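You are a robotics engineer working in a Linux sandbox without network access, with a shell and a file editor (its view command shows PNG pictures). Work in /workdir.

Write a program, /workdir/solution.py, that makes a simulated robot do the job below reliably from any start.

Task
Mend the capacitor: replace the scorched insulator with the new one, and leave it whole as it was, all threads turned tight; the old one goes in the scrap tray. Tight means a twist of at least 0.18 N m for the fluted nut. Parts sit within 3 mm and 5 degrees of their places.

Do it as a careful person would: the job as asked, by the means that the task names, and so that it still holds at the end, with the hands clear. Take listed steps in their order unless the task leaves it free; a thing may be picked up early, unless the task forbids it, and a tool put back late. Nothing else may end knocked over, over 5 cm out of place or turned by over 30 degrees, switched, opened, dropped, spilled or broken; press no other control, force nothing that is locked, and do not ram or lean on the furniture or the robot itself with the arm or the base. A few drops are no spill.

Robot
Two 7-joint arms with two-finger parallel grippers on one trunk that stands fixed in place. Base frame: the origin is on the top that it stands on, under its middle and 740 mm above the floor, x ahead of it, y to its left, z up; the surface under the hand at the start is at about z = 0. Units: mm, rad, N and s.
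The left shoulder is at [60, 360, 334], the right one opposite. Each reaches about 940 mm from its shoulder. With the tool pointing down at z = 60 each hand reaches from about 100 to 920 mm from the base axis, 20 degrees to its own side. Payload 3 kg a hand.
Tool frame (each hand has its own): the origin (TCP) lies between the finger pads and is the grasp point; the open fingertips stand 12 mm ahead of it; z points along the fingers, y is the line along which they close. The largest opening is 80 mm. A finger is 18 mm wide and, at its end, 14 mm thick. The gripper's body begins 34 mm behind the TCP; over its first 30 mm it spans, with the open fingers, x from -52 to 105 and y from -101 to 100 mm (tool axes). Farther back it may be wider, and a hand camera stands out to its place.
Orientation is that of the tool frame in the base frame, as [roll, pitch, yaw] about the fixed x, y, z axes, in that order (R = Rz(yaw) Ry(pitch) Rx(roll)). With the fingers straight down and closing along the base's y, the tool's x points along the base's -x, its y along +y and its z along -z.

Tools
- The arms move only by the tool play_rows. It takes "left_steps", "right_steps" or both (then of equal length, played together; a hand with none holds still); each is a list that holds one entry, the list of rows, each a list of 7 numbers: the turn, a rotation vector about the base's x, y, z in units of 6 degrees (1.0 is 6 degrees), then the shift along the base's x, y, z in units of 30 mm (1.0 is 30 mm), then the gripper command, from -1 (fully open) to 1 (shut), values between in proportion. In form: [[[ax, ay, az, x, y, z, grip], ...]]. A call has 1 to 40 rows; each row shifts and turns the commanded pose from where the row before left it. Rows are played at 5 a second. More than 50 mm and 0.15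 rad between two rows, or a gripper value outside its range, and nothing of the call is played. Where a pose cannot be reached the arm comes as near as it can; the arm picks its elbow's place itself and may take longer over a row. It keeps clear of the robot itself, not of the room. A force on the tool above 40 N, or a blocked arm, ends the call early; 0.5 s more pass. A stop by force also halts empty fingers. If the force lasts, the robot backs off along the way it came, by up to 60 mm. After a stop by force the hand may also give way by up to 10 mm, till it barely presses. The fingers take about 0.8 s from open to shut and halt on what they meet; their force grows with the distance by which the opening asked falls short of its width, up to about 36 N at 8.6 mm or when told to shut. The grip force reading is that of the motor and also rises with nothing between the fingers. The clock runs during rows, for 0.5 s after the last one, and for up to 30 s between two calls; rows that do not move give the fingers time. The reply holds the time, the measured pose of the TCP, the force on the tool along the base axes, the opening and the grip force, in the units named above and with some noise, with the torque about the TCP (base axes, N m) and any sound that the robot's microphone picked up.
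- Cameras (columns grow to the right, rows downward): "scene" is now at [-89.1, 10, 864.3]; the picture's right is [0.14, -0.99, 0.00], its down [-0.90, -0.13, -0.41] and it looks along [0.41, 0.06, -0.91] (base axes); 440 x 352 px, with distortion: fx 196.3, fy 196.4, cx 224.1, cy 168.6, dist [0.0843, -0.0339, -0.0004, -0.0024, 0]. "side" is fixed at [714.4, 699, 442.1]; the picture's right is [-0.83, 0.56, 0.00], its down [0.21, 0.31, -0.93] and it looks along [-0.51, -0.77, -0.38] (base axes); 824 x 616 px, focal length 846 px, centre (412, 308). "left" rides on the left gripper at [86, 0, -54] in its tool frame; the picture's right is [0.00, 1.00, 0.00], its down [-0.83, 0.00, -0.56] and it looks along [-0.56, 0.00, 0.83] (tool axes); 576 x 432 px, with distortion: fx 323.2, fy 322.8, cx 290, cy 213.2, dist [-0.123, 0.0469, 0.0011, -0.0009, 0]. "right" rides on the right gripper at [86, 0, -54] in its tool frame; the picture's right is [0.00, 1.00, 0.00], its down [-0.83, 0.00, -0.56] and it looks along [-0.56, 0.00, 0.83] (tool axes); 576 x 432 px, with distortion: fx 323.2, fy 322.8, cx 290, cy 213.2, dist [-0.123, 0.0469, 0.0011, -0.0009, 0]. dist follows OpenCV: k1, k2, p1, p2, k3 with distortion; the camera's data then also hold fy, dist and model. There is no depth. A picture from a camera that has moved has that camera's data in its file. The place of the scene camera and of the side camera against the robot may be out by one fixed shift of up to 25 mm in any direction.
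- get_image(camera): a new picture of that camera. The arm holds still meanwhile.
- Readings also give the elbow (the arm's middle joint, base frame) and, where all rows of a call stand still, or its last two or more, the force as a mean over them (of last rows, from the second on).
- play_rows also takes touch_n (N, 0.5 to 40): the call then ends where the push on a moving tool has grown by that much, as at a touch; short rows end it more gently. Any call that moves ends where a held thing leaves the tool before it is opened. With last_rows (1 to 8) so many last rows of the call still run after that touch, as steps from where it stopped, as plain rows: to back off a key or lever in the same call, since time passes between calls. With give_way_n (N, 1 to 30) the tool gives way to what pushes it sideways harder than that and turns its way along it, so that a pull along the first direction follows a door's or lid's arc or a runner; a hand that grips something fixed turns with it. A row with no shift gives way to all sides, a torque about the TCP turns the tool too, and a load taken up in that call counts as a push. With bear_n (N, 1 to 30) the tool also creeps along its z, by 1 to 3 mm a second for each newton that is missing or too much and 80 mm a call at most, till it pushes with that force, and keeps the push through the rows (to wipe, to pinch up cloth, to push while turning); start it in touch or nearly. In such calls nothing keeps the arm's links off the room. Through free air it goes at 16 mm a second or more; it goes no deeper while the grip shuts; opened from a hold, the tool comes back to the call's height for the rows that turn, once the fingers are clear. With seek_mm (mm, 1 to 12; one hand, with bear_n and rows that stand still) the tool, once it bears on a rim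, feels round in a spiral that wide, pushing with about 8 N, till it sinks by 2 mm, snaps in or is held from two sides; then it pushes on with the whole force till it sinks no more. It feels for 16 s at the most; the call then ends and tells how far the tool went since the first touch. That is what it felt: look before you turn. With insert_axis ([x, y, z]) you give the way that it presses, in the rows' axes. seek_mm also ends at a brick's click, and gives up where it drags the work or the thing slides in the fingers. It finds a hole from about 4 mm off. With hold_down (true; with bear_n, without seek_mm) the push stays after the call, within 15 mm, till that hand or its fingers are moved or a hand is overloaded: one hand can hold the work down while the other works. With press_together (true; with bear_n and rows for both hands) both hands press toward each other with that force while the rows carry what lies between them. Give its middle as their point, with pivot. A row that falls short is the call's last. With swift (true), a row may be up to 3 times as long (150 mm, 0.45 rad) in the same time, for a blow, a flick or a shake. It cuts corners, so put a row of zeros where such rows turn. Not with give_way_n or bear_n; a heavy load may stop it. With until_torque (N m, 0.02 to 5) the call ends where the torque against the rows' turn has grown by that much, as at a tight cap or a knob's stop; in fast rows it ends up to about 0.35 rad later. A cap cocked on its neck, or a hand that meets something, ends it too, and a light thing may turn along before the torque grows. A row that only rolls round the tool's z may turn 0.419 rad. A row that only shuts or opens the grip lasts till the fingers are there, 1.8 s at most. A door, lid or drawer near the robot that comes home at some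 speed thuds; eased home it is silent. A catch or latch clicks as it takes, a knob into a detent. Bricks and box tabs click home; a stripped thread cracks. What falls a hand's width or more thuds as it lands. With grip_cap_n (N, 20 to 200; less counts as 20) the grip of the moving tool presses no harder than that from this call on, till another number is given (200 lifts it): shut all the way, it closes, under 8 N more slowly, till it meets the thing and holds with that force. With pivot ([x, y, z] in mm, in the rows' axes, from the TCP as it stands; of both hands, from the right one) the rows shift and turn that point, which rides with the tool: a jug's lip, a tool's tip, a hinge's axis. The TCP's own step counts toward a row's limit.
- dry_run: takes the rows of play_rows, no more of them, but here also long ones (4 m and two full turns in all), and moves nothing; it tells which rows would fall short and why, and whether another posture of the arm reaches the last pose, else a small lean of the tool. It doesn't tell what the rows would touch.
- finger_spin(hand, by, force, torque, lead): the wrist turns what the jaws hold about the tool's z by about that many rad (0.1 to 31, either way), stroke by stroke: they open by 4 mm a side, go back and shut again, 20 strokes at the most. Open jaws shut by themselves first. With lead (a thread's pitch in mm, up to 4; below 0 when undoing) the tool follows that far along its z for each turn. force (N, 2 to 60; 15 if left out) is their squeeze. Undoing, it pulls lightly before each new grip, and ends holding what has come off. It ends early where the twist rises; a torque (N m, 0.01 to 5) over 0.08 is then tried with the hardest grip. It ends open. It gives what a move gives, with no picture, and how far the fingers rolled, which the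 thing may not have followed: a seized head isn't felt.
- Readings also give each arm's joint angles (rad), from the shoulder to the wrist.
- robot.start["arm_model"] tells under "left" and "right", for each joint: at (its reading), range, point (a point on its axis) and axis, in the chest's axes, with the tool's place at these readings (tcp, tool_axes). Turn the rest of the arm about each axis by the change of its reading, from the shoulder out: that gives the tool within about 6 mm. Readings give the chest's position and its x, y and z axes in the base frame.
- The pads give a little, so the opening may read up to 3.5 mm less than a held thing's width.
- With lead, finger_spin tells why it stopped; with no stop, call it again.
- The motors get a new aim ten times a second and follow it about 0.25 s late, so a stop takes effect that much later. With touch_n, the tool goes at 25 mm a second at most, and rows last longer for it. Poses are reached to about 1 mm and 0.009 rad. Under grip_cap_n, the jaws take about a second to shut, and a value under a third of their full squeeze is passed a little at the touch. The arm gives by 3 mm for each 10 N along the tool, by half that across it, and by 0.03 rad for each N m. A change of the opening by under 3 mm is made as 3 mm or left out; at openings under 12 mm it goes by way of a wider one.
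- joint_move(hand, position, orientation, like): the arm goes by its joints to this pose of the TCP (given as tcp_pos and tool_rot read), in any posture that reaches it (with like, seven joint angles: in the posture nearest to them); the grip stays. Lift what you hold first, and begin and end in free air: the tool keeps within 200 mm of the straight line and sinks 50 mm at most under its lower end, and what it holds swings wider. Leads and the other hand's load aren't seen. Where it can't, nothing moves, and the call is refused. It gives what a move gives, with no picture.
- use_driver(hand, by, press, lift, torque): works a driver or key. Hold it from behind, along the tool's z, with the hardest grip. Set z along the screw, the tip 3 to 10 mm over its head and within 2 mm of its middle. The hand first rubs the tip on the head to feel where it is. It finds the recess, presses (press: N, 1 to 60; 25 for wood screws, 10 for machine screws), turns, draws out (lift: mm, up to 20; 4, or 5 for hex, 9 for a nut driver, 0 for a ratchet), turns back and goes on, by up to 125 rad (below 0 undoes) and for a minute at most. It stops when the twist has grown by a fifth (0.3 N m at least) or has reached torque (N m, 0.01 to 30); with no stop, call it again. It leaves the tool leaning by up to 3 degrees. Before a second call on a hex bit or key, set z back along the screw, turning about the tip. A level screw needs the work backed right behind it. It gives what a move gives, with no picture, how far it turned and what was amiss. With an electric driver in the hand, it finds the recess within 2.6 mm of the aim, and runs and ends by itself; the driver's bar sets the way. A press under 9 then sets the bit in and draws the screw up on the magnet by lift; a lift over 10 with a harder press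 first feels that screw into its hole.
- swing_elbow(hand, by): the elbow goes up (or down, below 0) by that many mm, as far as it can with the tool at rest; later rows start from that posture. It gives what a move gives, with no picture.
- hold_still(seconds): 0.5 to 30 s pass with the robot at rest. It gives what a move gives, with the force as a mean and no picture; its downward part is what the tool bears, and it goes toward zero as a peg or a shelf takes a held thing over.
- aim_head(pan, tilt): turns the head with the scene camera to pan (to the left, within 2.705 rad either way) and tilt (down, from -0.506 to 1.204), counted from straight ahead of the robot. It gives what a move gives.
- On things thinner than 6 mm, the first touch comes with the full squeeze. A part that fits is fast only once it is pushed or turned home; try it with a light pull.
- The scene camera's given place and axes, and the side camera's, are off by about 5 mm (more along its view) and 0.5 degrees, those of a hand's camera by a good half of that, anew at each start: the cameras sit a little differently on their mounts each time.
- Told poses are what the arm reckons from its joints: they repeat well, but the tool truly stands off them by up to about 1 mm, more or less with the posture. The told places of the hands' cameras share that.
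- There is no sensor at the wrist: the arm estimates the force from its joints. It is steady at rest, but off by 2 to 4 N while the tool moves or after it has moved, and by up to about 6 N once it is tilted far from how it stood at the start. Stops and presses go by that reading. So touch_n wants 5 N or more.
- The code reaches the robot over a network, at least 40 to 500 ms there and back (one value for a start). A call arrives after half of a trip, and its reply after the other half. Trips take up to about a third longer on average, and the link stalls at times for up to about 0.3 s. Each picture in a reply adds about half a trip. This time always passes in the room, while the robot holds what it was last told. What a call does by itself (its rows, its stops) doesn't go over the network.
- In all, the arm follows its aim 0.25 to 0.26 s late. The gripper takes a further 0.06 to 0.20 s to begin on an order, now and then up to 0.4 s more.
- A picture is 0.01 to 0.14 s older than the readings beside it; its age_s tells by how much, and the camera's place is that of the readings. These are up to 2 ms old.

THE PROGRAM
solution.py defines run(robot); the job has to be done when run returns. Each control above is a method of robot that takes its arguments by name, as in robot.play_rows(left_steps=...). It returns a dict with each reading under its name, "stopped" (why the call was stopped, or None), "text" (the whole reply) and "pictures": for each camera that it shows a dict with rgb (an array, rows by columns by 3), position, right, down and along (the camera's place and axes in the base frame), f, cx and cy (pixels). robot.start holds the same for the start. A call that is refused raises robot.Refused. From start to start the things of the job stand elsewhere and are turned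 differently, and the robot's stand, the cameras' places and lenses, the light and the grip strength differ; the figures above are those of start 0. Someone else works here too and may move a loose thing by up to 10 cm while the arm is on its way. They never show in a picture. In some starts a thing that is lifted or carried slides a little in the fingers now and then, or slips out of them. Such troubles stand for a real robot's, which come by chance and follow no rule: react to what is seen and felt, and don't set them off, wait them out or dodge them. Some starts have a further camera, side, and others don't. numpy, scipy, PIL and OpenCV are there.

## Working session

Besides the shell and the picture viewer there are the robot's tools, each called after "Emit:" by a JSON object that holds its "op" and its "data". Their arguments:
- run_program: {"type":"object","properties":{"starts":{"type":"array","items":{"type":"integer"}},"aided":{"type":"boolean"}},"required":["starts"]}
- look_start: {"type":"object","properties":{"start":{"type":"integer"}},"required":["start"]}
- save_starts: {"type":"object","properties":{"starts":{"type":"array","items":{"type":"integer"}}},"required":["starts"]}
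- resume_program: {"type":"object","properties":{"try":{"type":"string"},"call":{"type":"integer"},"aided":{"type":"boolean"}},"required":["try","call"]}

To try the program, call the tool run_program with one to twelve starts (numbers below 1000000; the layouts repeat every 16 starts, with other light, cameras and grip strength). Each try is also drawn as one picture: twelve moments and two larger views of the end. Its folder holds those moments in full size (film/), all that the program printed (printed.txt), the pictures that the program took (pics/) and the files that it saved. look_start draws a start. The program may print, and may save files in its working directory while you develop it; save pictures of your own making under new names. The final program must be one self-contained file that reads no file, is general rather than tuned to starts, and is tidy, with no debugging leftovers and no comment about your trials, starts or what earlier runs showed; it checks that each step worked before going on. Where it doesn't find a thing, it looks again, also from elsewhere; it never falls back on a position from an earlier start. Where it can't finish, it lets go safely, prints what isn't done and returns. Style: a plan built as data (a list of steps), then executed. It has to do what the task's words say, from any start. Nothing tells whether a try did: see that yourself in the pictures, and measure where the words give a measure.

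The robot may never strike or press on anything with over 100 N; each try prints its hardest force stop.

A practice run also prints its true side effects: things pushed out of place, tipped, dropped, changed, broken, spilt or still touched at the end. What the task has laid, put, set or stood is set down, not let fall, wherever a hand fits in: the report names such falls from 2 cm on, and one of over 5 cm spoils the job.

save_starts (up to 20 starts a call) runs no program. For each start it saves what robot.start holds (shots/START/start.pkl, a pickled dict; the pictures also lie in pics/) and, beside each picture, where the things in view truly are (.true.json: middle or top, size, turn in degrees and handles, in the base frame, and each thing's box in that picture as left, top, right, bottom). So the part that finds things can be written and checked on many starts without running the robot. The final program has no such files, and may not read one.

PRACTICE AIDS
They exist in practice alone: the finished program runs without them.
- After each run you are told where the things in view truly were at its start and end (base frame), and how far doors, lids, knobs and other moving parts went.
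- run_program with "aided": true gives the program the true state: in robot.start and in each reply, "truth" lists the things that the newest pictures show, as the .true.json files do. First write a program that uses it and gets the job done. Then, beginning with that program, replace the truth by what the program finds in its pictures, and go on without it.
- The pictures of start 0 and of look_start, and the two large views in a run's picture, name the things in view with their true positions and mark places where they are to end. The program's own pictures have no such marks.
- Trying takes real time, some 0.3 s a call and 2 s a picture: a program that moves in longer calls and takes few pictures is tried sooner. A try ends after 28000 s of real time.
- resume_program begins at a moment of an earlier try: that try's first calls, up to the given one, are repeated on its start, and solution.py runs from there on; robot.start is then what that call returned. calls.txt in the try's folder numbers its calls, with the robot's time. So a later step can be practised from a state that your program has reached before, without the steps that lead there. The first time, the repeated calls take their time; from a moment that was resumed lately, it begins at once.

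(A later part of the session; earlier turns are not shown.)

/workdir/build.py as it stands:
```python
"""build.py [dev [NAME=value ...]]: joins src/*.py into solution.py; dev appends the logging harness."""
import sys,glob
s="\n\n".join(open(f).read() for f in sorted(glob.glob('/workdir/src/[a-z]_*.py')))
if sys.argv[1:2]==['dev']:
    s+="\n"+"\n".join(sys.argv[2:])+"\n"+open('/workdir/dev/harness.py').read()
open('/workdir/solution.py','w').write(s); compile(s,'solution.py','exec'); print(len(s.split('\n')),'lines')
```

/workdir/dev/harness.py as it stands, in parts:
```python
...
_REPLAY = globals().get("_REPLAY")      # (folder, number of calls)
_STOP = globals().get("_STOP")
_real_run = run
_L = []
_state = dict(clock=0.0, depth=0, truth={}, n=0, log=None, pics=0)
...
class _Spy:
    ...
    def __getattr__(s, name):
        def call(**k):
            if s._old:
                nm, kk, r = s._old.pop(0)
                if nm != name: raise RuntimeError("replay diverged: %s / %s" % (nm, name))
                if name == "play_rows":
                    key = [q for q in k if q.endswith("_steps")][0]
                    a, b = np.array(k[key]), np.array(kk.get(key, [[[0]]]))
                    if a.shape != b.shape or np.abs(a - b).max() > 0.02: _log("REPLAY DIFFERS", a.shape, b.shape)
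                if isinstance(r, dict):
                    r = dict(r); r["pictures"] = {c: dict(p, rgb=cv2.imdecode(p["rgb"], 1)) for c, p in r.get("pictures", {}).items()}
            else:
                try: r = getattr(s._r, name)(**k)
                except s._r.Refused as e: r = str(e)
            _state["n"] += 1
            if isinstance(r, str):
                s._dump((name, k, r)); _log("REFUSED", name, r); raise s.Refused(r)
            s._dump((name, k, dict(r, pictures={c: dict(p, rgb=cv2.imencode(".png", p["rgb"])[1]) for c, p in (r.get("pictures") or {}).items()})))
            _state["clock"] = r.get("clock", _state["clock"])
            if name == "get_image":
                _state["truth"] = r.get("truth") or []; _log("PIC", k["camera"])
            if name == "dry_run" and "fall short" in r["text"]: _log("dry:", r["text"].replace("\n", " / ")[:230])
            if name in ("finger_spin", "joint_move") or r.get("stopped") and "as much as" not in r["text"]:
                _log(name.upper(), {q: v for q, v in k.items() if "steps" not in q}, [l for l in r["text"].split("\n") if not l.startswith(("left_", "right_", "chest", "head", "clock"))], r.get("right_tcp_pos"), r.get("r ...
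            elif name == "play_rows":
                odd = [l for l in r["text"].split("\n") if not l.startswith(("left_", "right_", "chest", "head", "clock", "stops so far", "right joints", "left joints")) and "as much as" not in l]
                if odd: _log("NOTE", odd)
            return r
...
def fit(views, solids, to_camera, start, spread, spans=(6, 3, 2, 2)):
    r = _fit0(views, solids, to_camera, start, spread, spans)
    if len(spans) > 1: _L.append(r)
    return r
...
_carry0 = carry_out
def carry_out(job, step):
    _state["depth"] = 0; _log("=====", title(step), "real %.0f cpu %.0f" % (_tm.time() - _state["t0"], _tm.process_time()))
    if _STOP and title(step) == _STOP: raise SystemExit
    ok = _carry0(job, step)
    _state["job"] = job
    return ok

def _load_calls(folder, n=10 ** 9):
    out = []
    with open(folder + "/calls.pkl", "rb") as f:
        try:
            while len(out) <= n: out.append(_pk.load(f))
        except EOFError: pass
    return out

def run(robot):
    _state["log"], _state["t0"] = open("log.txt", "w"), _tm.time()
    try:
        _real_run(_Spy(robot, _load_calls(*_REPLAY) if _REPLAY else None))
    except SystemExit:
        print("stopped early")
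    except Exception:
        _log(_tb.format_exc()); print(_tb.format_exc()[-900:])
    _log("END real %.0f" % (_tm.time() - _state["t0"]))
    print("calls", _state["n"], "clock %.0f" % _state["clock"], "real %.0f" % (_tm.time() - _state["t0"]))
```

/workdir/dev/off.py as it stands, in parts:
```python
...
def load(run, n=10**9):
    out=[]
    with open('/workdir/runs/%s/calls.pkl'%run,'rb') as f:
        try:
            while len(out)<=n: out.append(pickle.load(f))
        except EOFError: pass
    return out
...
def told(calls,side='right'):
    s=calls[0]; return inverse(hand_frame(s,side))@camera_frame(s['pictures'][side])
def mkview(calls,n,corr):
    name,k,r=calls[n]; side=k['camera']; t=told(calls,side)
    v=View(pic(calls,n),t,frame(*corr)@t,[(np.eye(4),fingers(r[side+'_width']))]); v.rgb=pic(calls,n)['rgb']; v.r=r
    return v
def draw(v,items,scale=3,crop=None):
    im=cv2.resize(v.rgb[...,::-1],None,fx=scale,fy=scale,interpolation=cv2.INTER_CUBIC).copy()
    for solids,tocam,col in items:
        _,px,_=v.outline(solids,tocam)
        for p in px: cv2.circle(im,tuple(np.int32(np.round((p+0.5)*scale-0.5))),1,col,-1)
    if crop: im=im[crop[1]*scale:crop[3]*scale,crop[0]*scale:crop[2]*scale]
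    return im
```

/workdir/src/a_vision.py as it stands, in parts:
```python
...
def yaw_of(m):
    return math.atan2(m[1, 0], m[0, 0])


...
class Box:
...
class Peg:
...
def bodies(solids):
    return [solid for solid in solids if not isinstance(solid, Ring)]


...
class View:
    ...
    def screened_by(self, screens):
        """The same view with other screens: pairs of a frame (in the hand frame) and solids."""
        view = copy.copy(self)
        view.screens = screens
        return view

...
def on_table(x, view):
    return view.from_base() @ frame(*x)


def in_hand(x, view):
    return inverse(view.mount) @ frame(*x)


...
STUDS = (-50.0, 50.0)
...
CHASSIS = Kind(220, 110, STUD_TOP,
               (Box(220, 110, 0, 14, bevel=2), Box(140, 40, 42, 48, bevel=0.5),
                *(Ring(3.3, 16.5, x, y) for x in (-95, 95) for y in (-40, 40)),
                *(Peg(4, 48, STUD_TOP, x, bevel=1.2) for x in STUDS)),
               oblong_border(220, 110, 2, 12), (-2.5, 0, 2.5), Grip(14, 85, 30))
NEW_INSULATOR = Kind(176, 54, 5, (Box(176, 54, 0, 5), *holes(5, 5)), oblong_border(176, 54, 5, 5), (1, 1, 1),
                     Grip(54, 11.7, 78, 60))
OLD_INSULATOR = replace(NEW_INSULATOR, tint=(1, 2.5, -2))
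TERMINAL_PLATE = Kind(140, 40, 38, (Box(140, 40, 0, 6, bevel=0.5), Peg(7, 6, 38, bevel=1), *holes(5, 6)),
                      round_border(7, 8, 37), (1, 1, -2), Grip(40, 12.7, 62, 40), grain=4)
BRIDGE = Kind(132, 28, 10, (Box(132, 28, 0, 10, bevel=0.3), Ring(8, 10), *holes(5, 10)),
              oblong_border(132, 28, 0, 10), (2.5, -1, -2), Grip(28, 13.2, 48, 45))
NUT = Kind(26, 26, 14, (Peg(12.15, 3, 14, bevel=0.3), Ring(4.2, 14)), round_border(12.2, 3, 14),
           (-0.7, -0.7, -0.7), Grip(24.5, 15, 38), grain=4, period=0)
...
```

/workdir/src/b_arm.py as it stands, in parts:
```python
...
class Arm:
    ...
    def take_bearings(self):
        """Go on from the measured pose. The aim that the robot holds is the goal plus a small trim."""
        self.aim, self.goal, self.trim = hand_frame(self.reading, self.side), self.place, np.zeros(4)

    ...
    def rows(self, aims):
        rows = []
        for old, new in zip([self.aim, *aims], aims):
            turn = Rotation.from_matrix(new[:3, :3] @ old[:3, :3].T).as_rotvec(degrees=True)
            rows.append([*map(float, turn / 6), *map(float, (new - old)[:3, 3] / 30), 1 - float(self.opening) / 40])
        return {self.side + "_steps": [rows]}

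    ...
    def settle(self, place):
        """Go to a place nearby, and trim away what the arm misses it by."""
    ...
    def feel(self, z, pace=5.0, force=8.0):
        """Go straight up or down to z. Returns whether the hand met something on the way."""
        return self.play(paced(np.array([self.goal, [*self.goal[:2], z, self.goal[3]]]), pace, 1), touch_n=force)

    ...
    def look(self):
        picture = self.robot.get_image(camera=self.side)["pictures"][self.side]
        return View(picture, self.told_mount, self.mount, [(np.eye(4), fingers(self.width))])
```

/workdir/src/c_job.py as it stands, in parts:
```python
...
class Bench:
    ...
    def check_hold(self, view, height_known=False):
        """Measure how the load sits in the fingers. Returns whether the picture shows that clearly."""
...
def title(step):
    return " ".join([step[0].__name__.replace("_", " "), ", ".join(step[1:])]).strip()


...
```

```bash
cd /workdir && cat > /tmp/o1.py <<'EOF'
exec(open('/workdir/dev/off.py').read())
calls=load('015_start0',900)
corr=[-4.891,0.074,7.147,0.006,0.002,0.0]
v=mkview(calls,880,corr); print(v.r['right_width'],v.focal,v.centre,v.dist)
w=v.r['right_width']
v0=v.screened_by([])
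a=draw(v0,[(NUT.solids,in_hand([1.6,-0.7,-13.9,0,0,0],v),(0,0,255)),([Box(18,14,-12,10,0,s*(w/2+7)) for s in(-1,1)],in_hand([0]*6,v),(0,255,0))],4,(170,40,410,220))
b=cv2.resize(v.rgb[40:220,170:410,::-1],None,fx=4,fy=4,interpolation=cv2.INTER_CUBIC)
cv2.imwrite('/tmp/a.png',np.vstack([a,b]))
EOF
python3 /tmp/o1.py
```

```text
Traceback (most recent call last):
  File "/tmp/o1.py", line 4, in <module>
    v=mkview(calls,880,corr); print(v.r['right_width'],v.focal,v.centre,v.dist)
  File "<string>", line 18, in mkview
KeyError: 'right_width'
```

View /tmp/a.png

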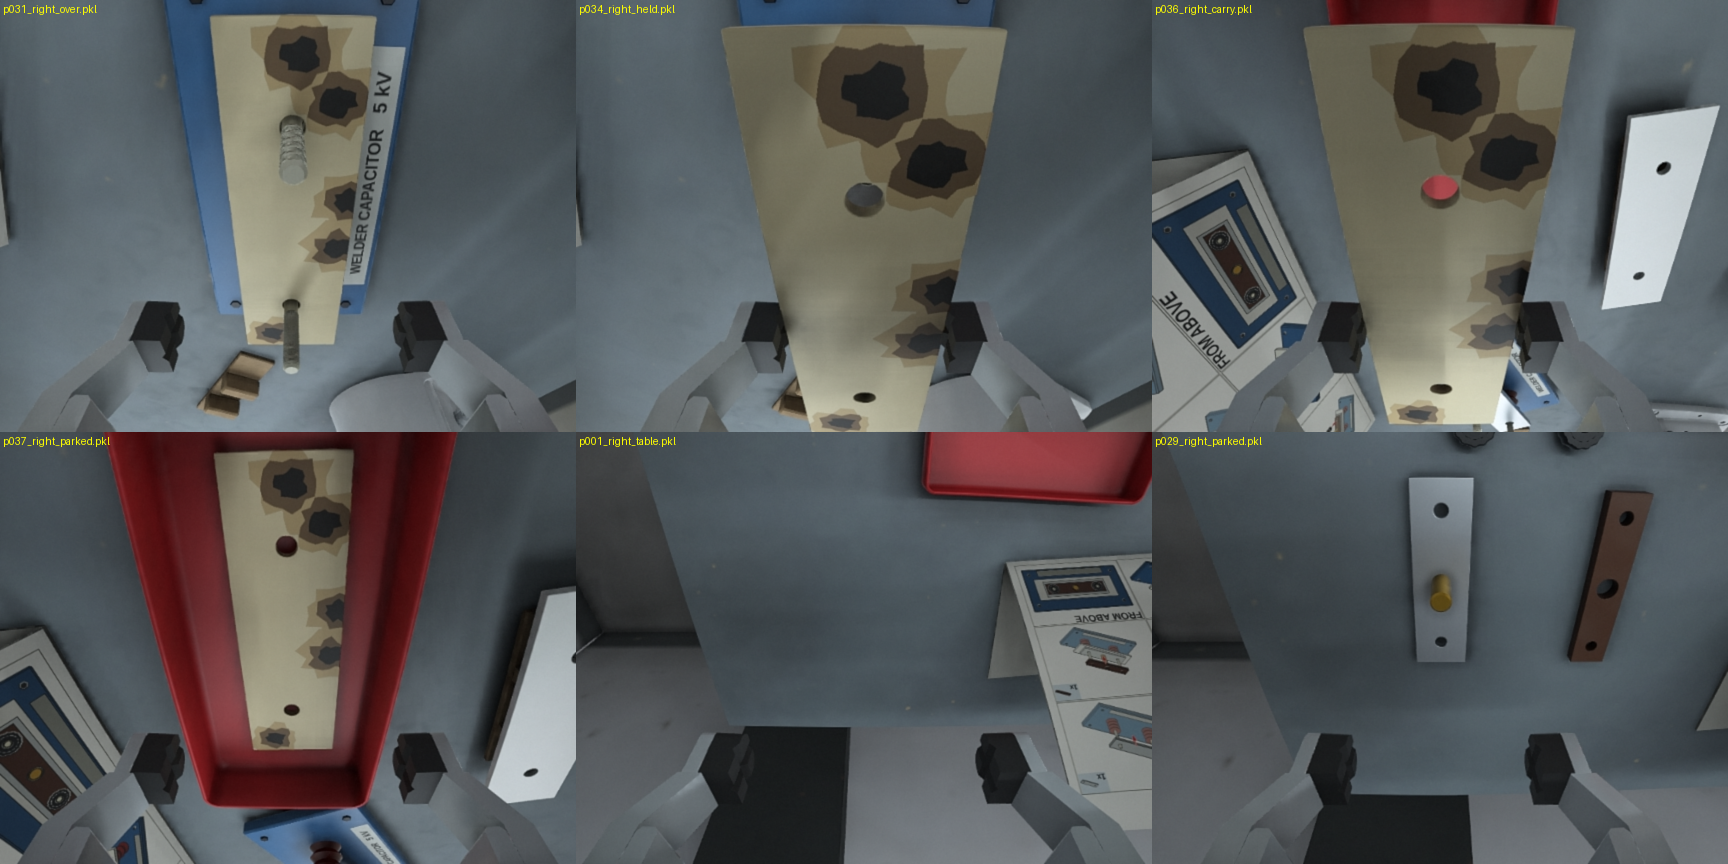

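```bash
cd /workdir && python3 - <<'EOF'
s=open('dev/off.py').read()
s=s.replace("name,k,r=calls[n]; side=k['camera']; t=told(calls,side)","name,k,r0=calls[n]; side=k['camera']; t=told(calls,side)\n    r=next(c[2] for c in calls[n:0:-1] if isinstance(c[2],dict) and side+'_width' in c[2])")
s=s.replace("v.r=r\n","v.r=r; v.truth=r0.get('truth')\n")
open('dev/off.py','w').write(s)
EOF
python3 /tmp/o1.py
```

```text
24.0 [323.2 322.8] [290.  213.2] [-0.123   0.0469  0.0011 -0.0009  0.    ]
```

View /tmp/a.png

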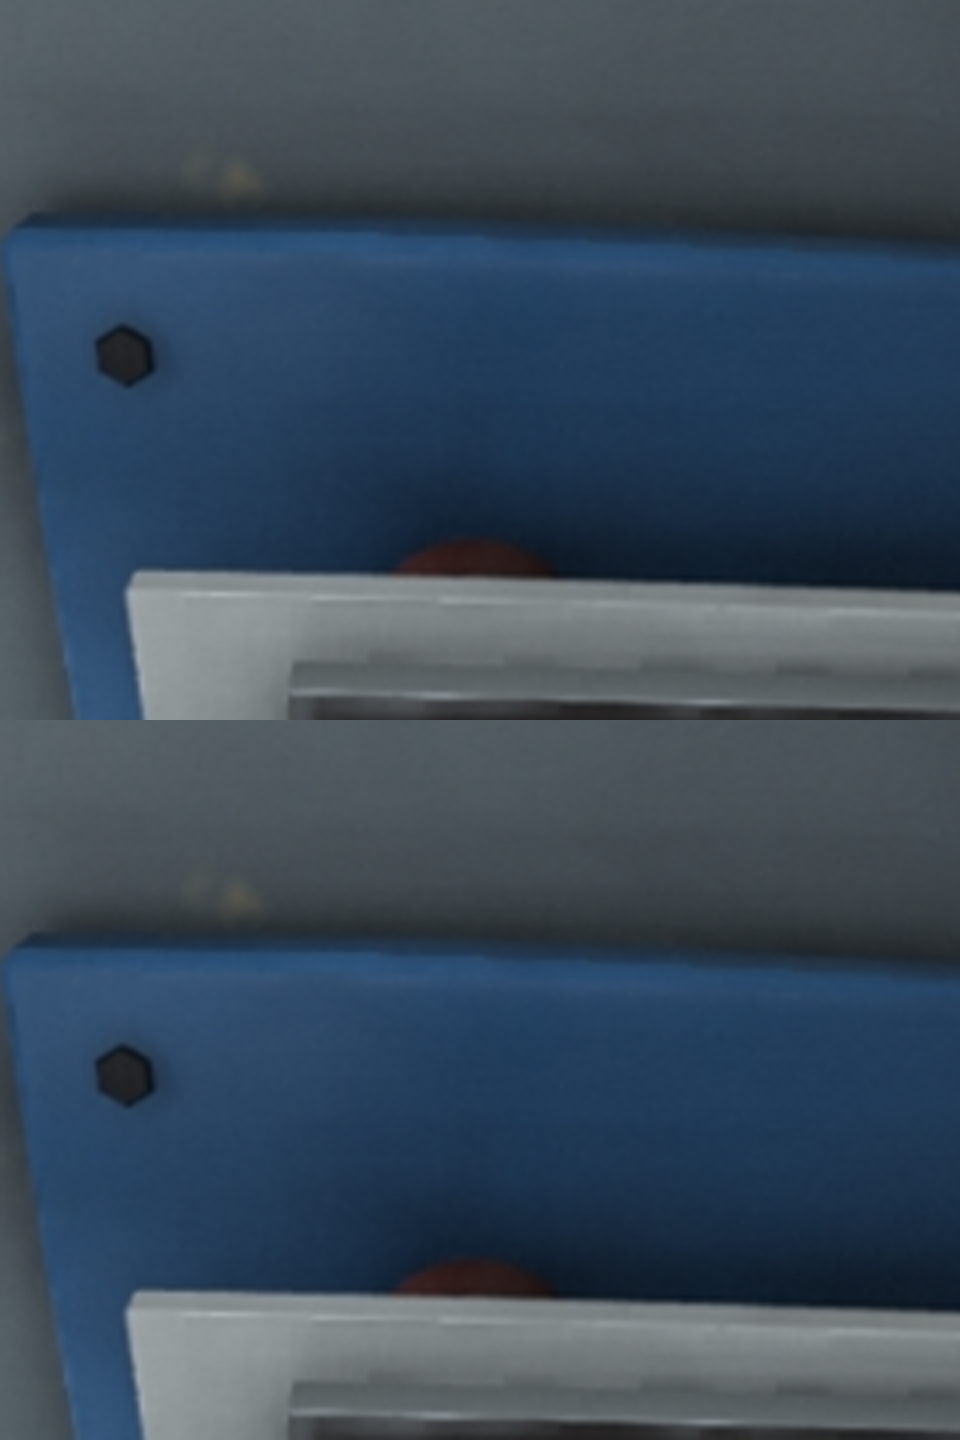

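```bash
cd /workdir && sed -i 's/(170,40,410,220)/(190,270,390,400)/; s/40:220,170:410/270:400,190:390/' /tmp/o1.py && python3 /tmp/o1.py
```

```text
24.0 [323.2 322.8] [290.  213.2] [-0.123   0.0469  0.0011 -0.0009  0.    ]
```

View /tmp/a.png

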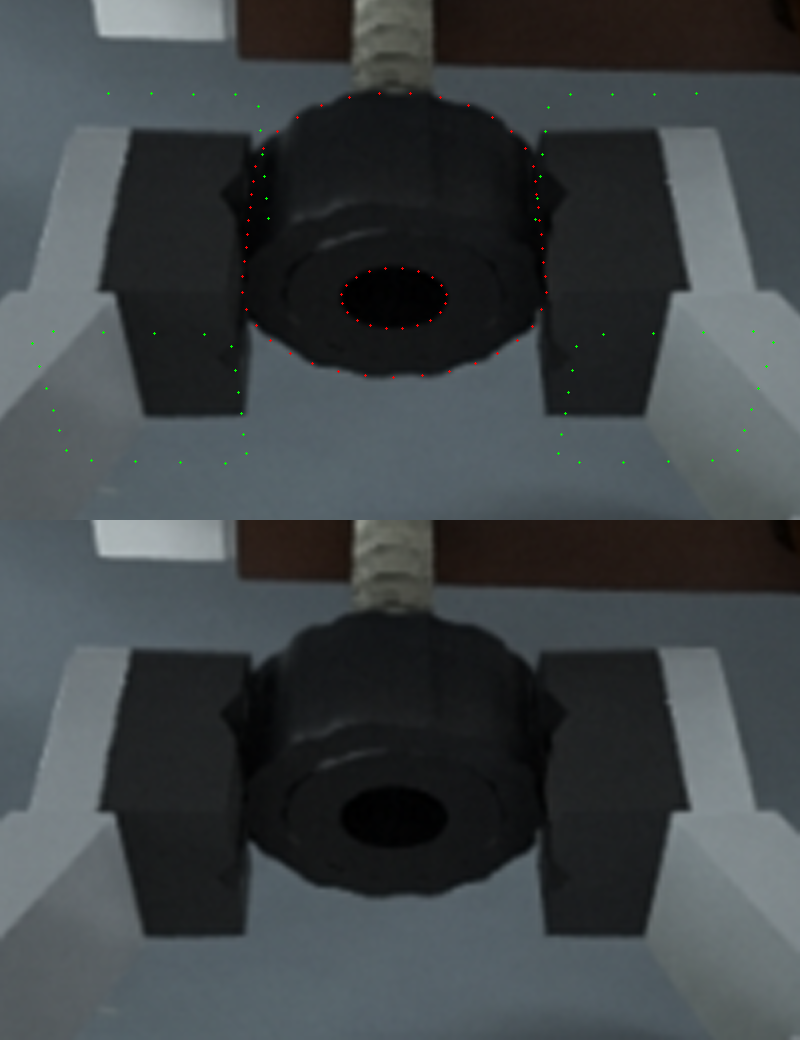

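```bash
cd /workdir && cat > /tmp/o2.py <<'EOF'
exec(open('/workdir/dev/off.py').read())
from scipy.optimize import least_squares
calls=load('015_start0',1212)
corr=[-4.891,0.074,7.147,0.006,0.002,0.0]
def ray(v,u,w):
    K=np.array([[v.focal[0],0,v.centre[0]],[0,v.focal[1],v.centre[1]],[0,0,1]])
    p=cv2.undistortPoints(np.float64([[[u,w]]]),K,v.dist)[0,0]
    return v.mount[:3,3],v.mount[:3,:3]@np.array([*p,1])
v=mkview(calls,880,corr)
print('cam',v.mount[:3,3])
for a in (8,8.5,9,9.5,10):
    o,d=ray(v,235,270+(130+.5)/4-.5); zb=(o+d*(-a-o[0])/d[0])[2]
    o,d=ray(v,235,270+(291+.5)/4-.5); zt=(o+d*(-a-o[0])/d[0])[2]
    o,d=ray(v,235,270+(415+.5)/4-.5); xf=(o+d*(zt-o[2])/d[2])[0]
    print(a,round(zb,2),round(zt,2),round(xf,2))
# bundle adjustment on all pictures of the complete, untouched capacitor
idx=[i for i,c in enumerate(calls[:60]) if i and c[0]=='get_image']
print(idx)
class J: pass
solids=list(CHASSIS.solids)
for kind,(x,z) in((OLD_INSULATOR,(0,48)),(TERMINAL_PLATE,(0,53)),(BRIDGE,(0,59)),(NUT,(-50,69)),(NUT,(50,69))):
    solids+=[replace(s,x=s.x+x,bottom=s.bottom+z,top=s.top+z) for s in bodies(kind.solids)]
for i in idx:
    w=mkview(calls,i,corr); s,x=fit([w],solids,on_table,[303,157.9,0,-1.064],[3,3,3,0.03])
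    print(i,np.round(w.hand[:3,3]),round(yaw_of(w.hand),2),round(s,2),np.round(x,2), np.round(w.hand[:2,2],4))
EOF
python3 /tmp/o2.py
```

```text
cam [-89.7810969   -0.80660782  60.41674731]
8 -8.99 5.94 9.27
8.5 -8.56 6.27 8.66
9 -8.14 6.6 8.06
9.5 -7.72 6.93 7.45
10 -7.29 7.27 6.84
[8, 11, 14, 17, 20, 23, 26, 29, 32, 35, 38, 41, 44, 48, 51]
8 [309. 122. 400.] -0.6 0.93 [301.77 157.79  -0.6   -1.06] [ 0.0018 -0.0036]
11 [371. -11. 400.] 0.1 0.79 [301.2  157.13   0.43  -1.07] [ 0.0001 -0.0007]
14 [ 322. -171.  400.] 1.5 0.85 [300.62 160.    -1.21  -1.07] [-0.0019 -0.0025]
17 [286. 114. 400.] 1.9 0.85 [302.41 158.82  -2.4   -1.06] [-0.0033 -0.0004]
20 [317. 121. 261.] 1.9 0.87 [ 3.0312e+02  1.5768e+02 -3.0000e-01 -1.0600e+00] [-0.0034 -0.0006]
23 [338. 171. 181.] -2.88 0.86 [ 3.0287e+02  1.5790e+02 -5.0000e-02 -1.0600e+00] [-0.002  -0.0033]
26 [312. 194. 150.] -1.77 0.79 [ 3.0291e+02  1.5796e+02 -1.6000e-01 -1.0600e+00] [-0.0032 -0.0022]
29 [270. 143. 180.] 0.4 0.89 [ 3.0316e+02  1.5795e+02 -1.1000e-01 -1.0600e+00] [-0.0004  0.0002]
32 [315. 121. 140.] 1.9 0.75 [ 3.0311e+02  1.5748e+02  1.6000e-01 -1.0600e+00] [ 0.001 -0.002]
35 [316. 128. 400.] 2.2 0.8 [302.69 158.55  -2.23  -1.06] [-0.0064  0.0005]
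38 [ 356. -170.  399.] 1.8 0.81 [299.92 160.46  -2.16  -1.07] [-0.0063  0.0012]
41 [379. -44. 399.] 0.4 0.85 [300.85 157.01   0.69  -1.06] [0.0017 0.0006]
44 [295.  91. 400.] -0.3 0.86 [ 3.0143e+02  1.5776e+02 -5.0000e-02 -1.0700e+00] [ 0.0021 -0.003 ]
48 [326. 114. 177.] -0.32 0.86 [ 3.0218e+02  1.5757e+02  1.7000e-01 -1.0700e+00] [-0.0026  0.0004]
51 [327. 113. 121.] -0.32 0.82 [ 3.0241e+02  1.5741e+02  1.8000e-01 -1.0700e+00] [-0.0021  0.0009]
```

```bash
cd /workdir && for r in 015_start0 015_start5 015_start15; do echo $r; grep -E "^\s*[0-9]+\s+[0-9.]+\s+-> None 0\." runs/$r/log.txt | cut -c1-170; grep -A3 -E "take_up" runs/$r/log.txt | grep -E "take_up|check_hold" | grep -v "height_known=True" | sed -E 's/ +/ /g; s/-> (None|True)//' | cut -c1-150 | head -24; done
```

```text
015_start0
  32   60.3  -> None 0.83[303.0 157.9 -0.0 -1.064 -4.891 0.074 7.147 0.006 0.002 0.000] [-4.9 0.1 7.1 0.000 0.002 0.006]TRUE d=[ 1.  -0.1] dz=-0 dyaw=0 tilt=0
 124 243.9 take_up(first nut)  hold [-0.9 0.0 -17.2 -1.703 0.000 0.000] w 24.8 f 36.2
 192 378.0 take_up(second nut)  hold [-1.2 0.0 -17.5 -1.811 0.000 0.000] w 24.4 f 35.8
 216 418.6 take_up(clamp bridge)  hold [0.3 0.0 -12.7 0.000 0.000 0.000] w 27.6 f 36.0
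 240 460.1 take_up(terminal plate)  hold [-0.2 0.0 -12.2 0.000 0.000 0.000] w 39.2 f 35.1
 266 517.7 take_up(scorched insulator)  hold [0.7 0.0 -12.4 0.000 0.000 0.000] w 53.2 f 35.7
 292 565.6 take_up(new insulator)  hold [0.3 0.0 -11.3 -3.142 0.000 0.000] w 53.2 f 35.8
 322 617.0 take_up(terminal plate)  hold [-0.2 0.0 -11.6 0.000 0.000 0.000] w 39.2 f 36.4
 668 1047.6 take_up(clamp bridge)  hold [0.1 0.0 -12.8 0.000 0.000 0.000] w 27.6 f 35.9
 709 1104.4 take_up(first nut)  hold [0.1 0.0 -11.5 -0.099 0.000 0.000] w 24.8 f 36.0
 733 1137.9 take_up(first nut)  hold [-0.6 0.0 -11.7 -0.099 0.000 0.000] w 24.8 f 35.5
 865 1361.9 take_up(second nut)  hold [0.1 0.0 -14.9 -1.597 0.000 0.000] w 24.4 f 36.0
015_start5
  32   51.3  -> None 0.82[189.8 124.4 0.0 -1.543 -0.113 0.283 1.566 -0.004 -0.002 -0.000] [-0.1 0.3 1.6 -0.000 -0.002 -0.004]TRUE d=[-1.2  1.4] dz=0 dyaw=-0 tilt=0
 111 193.0 take_up(first nut)  hold [-1.0 0.0 -18.0 -2.402 0.000 0.000] w 24.0 f 36.5
 184 312.7 take_up(second nut)  hold [0.2 0.0 -17.1 -2.453 0.000 0.000] w 24.8 f 36.8
 208 347.8 take_up(clamp bridge)  hold [0.6 0.0 -13.2 0.000 0.000 0.000] w 27.6 f 36.9
015_start15
  32   53.0  -> None 0.79[122.5 204.0 0.0 -2.761 7.896 0.135 -1.963 -0.006 -0.004 0.004] [7.9 0.1 -2.0 0.004 -0.004 -0.006]TRUE d=[1.5 1. ] dz=0 dyaw=-0 tilt=0
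 58 107.2 take_up(capacitor)  hold [0.3 0.0 -85.6 2.183 0.000 0.000] w 13.3 f 41.1
 124 231.9 take_up(first nut)  hold [-0.6 0.0 -18.6 -0.512 0.000 0.000] w 24.1 f 41.0
 215 401.5 take_up(second nut)  hold [-1.8 0.0 -16.8 -0.679 0.000 0.000] w 24.4 f 40.9
 245 450.4 take_up(clamp bridge)  hold [0.4 0.0 -12.8 0.000 0.000 0.000] w 27.3 f 40.9
 269 498.6 take_up(terminal plate)  hold [0.4 0.0 -13.0 0.000 0.000 0.000] w 39.4 f 40.8
```

```bash
cd /workdir && for r in 015_start0 015_start5 015_start15; do echo $r; grep -E "take_up|check_hold" runs/$r/log.txt | grep -A1 take_up | grep -v "^--" | sed -E 's/ +/ /g; s/-> (None|True)//; s/check_hold\(view(,height_known=True)?\)/ch/; s/ -?[0-9]\.[0-9]{3} -?0\.[0-9]{3} -?0\.[0-9]{3}\]/]/g; s/ w .*//' | cut -c1-150 | head -16; done
```

```text
015_start0
 124 243.9 take_up(first nut)  hold [-0.9 0.0 -17.2]
 126 246.0 ch  0.88[1.1 -0.6 -17.2] hold [1.1 -0.6 -17.2] TRUE d=[-1.4 -0.6] dz=1 dyaw=0 tilt=0
 192 378.0 take_up(second nut)  hold [-1.2 0.0 -17.5]
 194 380.1 ch  0.88[-0.2 -0.7 -17.2] hold [0.2 -0.7 -17.5] TRUE d=[-1.3 -0.4] dz=1 dyaw=0 tilt=0
 216 418.6 take_up(clamp bridge)  hold [0.3 0.0 -12.7]
 218 421.7 ch  0.75[1.0 -0.5 -11.9] hold [1.0 -0.5 -11.9] TRUE d=[ 0.5 -0.6] dz=1 dyaw=1 tilt=0
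 240 460.1 take_up(terminal plate)  hold [-0.2 0.0 -12.2]
 242 463.6 ch  0.95[1.6 -0.7 -12.7] hold [1.6 -0.7 -12.7] TRUE d=[-0. 1.6] dz=-0 dyaw=-0 tilt=0
 266 517.7 take_up(scorched insulator)  hold [0.7 0.0 -12.4]
 268 521.4 ch  0.84[2.6 -0.6 -12.6] hold [2.6 -0.6 -12.6] TRUE d=[0.5 1.5] dz=0 dyaw=1 tilt=0
 292 565.6 take_up(new insulator)  hold [0.3 0.0 -11.3]
 294 567.9 ch  0.83[2.0 -0.6 -11.6] hold [2.0 -0.6 -11.6] TRUE d=[0.4 0.6] dz=1 dyaw=1 tilt=0
 322 617.0 take_up(terminal plate)  hold [-0.2 0.0 -11.6]
 324 619.3 ch  0.95[0.7 -0.6 -12.0] hold [0.7 -0.6 -12.0] TRUE d=[1.6 0.1] dz=0 dyaw=1 tilt=0
 668 1047.6 take_up(clamp bridge)  hold [0.1 0.0 -12.8]
 670 1049.9 ch  0.91[1.2 -0.7 -13.2] hold [1.2 -0.7 -13.2] TRUE d=[1.1 0.5] dz=-0 dyaw=1 tilt=0
015_start5
 111 193.0 take_up(first nut)  hold [-1.0 0.0 -18.0]
 113 194.7 ch  0.73[-1.6 1.2 -19.7] hold [-1.6 1.2 -19.7] TRUE d=[1.6 0.1] dz=1 dyaw=0 tilt=0
 184 312.7 take_up(second nut)  hold [0.2 0.0 -17.1]
 186 314.5 ch  0.77[-1.0 1.2 -15.9] 0.63[0.7 1.1 -17.1] hold [0.7 1.1 -17.1] TRUE d=[ 0.8 -0.9] dz=0 dyaw=0 tilt=0
 208 347.8 take_up(clamp bridge)  hold [0.6 0.0 -13.2]
 210 350.5 ch  0.94[-0.7 1.3 -12.9] hold [-0.7 1.3 -12.9] TRUE d=[-1.5 -0. ] dz=1 dyaw=0 tilt=0
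015_start15
 58 107.2 take_up(capacitor)  hold [0.3 0.0 -85.6]
 124 231.9 take_up(first nut)  hold [-0.6 0.0 -18.6]
 126 233.8 ch  0.89[1.7 0.7 -17.0] 0.79[3.3 0.7 -18.0] hold [1.7 0.7 -17.0] TRUE d=[-0.4 -1.6] dz=1 dyaw=0 tilt=0
 215 401.5 take_up(second nut)  hold [-1.8 0.0 -16.8]
 217 403.5 ch  0.87[-0.1 0.7 -16.3] hold [0.6 0.7 -16.8] TRUE d=[ 0.1 -2. ] dz=1 dyaw=0 tilt=0
 245 450.4 take_up(clamp bridge)  hold [0.4 0.0 -12.8]
 247 453.4 ch  0.83[3.1 0.8 -12.7] 0.62[5.5 0.7 -13.2] hold [3.1 0.8 -12.7] TRUE d=[-0.5 -1.7] dz=0 dyaw=-0 tilt=0
 269 498.6 take_up(terminal plate)  hold [0.4 0.0 -13.0]
 271 502.1 ch  0.88[2.6 0.7 -12.4] 0.74[3.9 0.7 -13.2] hold [2.6 0.7 -12.4] TRUE d=[-0.7 -0.8] dz=1 dyaw=-1 tilt=0
```

```bash
cd /workdir && python3 - <<'EOF'
s=open('dev/harness.py').read()
s=s.replace('''_STOP = globals().get("_STOP")''','''_STOP = globals().get("_STOP")
_EXP = globals().get("_EXP")            # file that takes over when the replay ends
class _Takeover(BaseException): pass''')
s=s.replace('''            else:
                try: r = getattr(s._r, name)(**k)''','''            else:
                if _EXP and not _state.get("taken"): _state["taken"] = 1; raise _Takeover
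                try: r = getattr(s._r, name)(**k)''')
s=s.replace('''    if _STOP and title(step) == _STOP: raise SystemExit
    ok = _carry0(job, step)
    _state["job"] = job
    return ok''','''    _state["job"] = job
    if _STOP and title(step) == _STOP: raise SystemExit
    return _carry0(job, step)''')
s=s.replace('''        _real_run(_Spy(robot, _load_calls(*_REPLAY) if _REPLAY else None))
''','''        try: _real_run(_Spy(robot, _load_calls(*_REPLAY) if _REPLAY else None))
        except _Takeover:
            _state["depth"] = 0; exec(_EXP_SRC, dict(globals(), job=_state["job"]))
''')
open('dev/harness.py','w').write(s)
s=open('build.py').read()
s=s.replace('''+"\\n"+open('/workdir/dev/harness.py').read()''','''+"\\n"+"".join("_EXP_SRC=%r\\n"%open(eval(a[5:])).read() for a in sys.argv[2:] if a.startswith("_EXP="))+open('/workdir/dev/harness.py').read()''')
open('build.py','w').write(s)
EOF
cat > dev/e20.py <<'EOF'
arm=job.arm; robot=job.robot
base=np.array([302.6,157.0,106.5,2.069])
def txt(r): return [l for l in r["text"].split("\n") if not l.startswith(("left_", "right_", "chest", "head", "clock","right joints","stops so"))]
for off,bear,seek in (((1.5,-1.5),8,4),((-2,-2),8,5),((0,3),6,5),((-3,1),12,5),((0,0),8,4)):
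    arm.settle(base+[*off,0,0])
    met=arm.feel(98,pace=1.5,force=6.5); p0=arm.place; t0=arm.reading['clock']
    if met:
        r=arm.reading=robot.play_rows(**arm.rows([arm.aim]*3),bear_n=bear,seek_mm=seek)
        print(off,bear,seek,'from',np.round(p0,1),'to',np.round(arm.place,2),'dt %.1f'%(r['clock']-t0),r['stopped'],txt(r),r['right_ft_force'])
        arm.take_bearings()
    else: print(off,'went in',np.round(p0,1))
    arm.feel(108,pace=3,force=14)
    job.check_hold(arm.look()); print('   hold',np.round(arm.hold,3))
EOF
python3 build.py dev "_REPLAY=('/workdir/runs/015_start0',334)" "_EXP='/workdir/dev/e20.py'"; grep -n REFUSED runs/015_start0/log.txt | cut -c1-80
```

```text
1633 lines
88:  58  114.2  REFUSED play_rows row 2 steps farther than a row can; nothing mo
```

Emit:
{"op": "resume_program", "data": {"try": "015_start0", "call": 333, "aided": true}}

```text
start 0: the program ran to its end; ended at 717 s after 30 calls; force stops 0; side effects: hc upper is still touched; picture: runs/016_start0/film.png
truly, at the start (base frame, mm): capacitor chassis middle [302.0, 158.0, 46.0], turned -61.0 degrees; stand-off middle [278.0, 202.0, 28.0], turned -61.0 degrees; stand-off middle [326.0, 114.0, 28.0], turned -61.0 degrees; lower plate middle [302.0, 158.0, 45.0], turned -61.0 degrees; new insulator middle [202.0, -71.0, 25.0], turned -80.0 degrees; terminal plate middle [302.0, 158.0, 72.0], turned -61.0 degrees; clamp bridge middle [302.0, 158.0, 64.0], turned -61.0 degrees; fluted nut middle [278.0, 202.0, 76.0], turned -61.0 degrees; fluted nut middle [326.0, 114.0, 76.0], turned -61.0 degrees; scorched insulator middle [302.0, 158.0, 50.0], turned -61.0 degrees; scrap top [357.0, -118.0, 4.0], turned -91.0 degrees; leaflet middle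 [570.0, 94.0, 133.0], turned -85.0 degrees; plate rest middle [240.0, 400.0, 11.0], turned -90.0 degrees; scrap tray middle [357.0, -118.0, 18.0], turned -91.0 degrees
truly, at the end (base frame, mm): capacitor chassis middle [302.0, 158.0, 46.0], turned -62.0 degrees; stand-off middle [278.0, 202.0, 28.0], turned -62.0 degrees; stand-off middle [326.0, 114.0, 28.0], turned -62.0 degrees; lower plate middle [302.0, 158.0, 45.0], turned -62.0 degrees; new insulator middle [303.0, 158.0, 51.0], turned -61.0 degrees; terminal plate middle [303.0, 156.0, 114.0], turned -62.0 degrees; clamp bridge middle [104.0, 173.0, 5.0], turned -113.0 degrees; fluted nut middle [358.0, 329.0, 7.0], turned 45.0 degrees; fluted nut middle [142.0, 113.0, 7.0], turned -62.0 degrees; scorched insulator middle [359.0, -120.0, 7.0], turned -89.0 degrees; scrap top [358.0, -118.0, 4.0], turned -90.0 degrees; insulator rest middle [202.0, -71.0, 11.0], turned -80.0 degrees; leaflet middle [570.0, 94.0, 133.0], turned -85.0 degrees; plate rest middle [240.0, 400.0, 11.0], turned -90.0 degrees; scrap tray middle [358.0, -118.0, 18.0], turned -90.0 degrees
take off first nut: row 2 steps farther than a row can; nothing moved
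(1.5, -1.5) 8 4 from [303.8 155.9 103.7   2.1] to [302.2  158.1   65.3    2.08] dt 6.2 stopped in row 3 (right hand): it sank and bears again, or is held from two sides; the commanded pose is now the measured one ['the right tool went since the first touch: [-1.5, 2.4, -38.5]', 'stopped in row 3 (right hand): it sank and bears again, or is held from two sides; the commanded pose is now the measured one'] [-0.1, -0.6, 1.8]
   hold [ 9.8300e-01 -6.8900e-01 -1.2787e+01  6.0000e-03 -1.6000e-02  2.0000e-03]
(-2, -2) 8 5 from [300.8 155.2 103.8   2.1] to [301.   159.1   64.9    2.06] dt 6.3 stopped in row 3 (right hand): it sank and bears again, or is held from two sides; the commanded pose is now the measured one ['the right tool went since the first touch: [0.0, 4.3, -38.5]', 'stopped in row 3 (right hand): it sank and bears again, or is held from two sides; the commanded pose is now the measured one'] [-1.6, -1.7, 2.2]
   hold [ 2.5300e-01 -6.7400e-01 -1.2376e+01  5.0000e-03  7.0000e-03  2.0000e-03]
(0, 3) went in [302.5 159.3  97.6   2.1]
   hold [ 1.7900e-01 -6.6800e-01 -1.2306e+01  6.0000e-03  9.0000e-03  2.0000e-03]
(-3, 1) went in [300.3 159.   98.7   2.1]
   hold [ 2.0300e-01 -6.8400e-01 -1.2341e+01  6.0000e-03  8.0000e-03  2.0000e-03]
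(0, 0) went in [301.5 157.8  98.    2.1]
   hold [ 4.6000e-02 -6.2400e-01 -1.2162e+01  4.0000e-03  1.0000e-02  4.0000e-03]
calls 364 clock 716 real 157
```

```bash
cd /workdir && cat > /tmp/o3.py <<'EOF'
exec(open('/workdir/dev/off.py').read())
calls=load('015_start0',900)
corr=[-4.891,0.074,7.147,0.006,0.002,0.0]
def shp(parts):
    solids=list(CHASSIS.solids)
    for kind,(x,z) in parts:
        solids+=[replace(s,x=s.x+x,bottom=s.bottom+z,top=s.top+z) for s in bodies(kind.solids)]
    return solids
v=mkview(calls,309,corr); print(v.hand[:3,3])
S=shp([(NEW_INSULATOR,(0,48))])
a=draw(v,[(S,on_table([303.7,156.9,0.5,2.073],v),(0,0,255))],3,(120,0,460,432))
v=mkview(calls,338,corr); print(v.hand[:3,3])
b=draw(v,[(TERMINAL_PLATE.solids,in_hand([0.9,-0.7,-12.3,0.008,-0.001,0],v),(0,0,255)),([Peg(4,48,92,x,bevel=1.2) for x in STUDS],on_table([304.1,156.8,0,2.076],v),(0,255,0))],3,(190,0,390,432))
cv2.imwrite('/tmp/a.png',np.hstack([a,b]))
EOF
python3 /tmp/o3.py
```

```text
[303.96618531 154.17359845 150.49229857]
[305.08642944 154.02069446 107.59695172]
```

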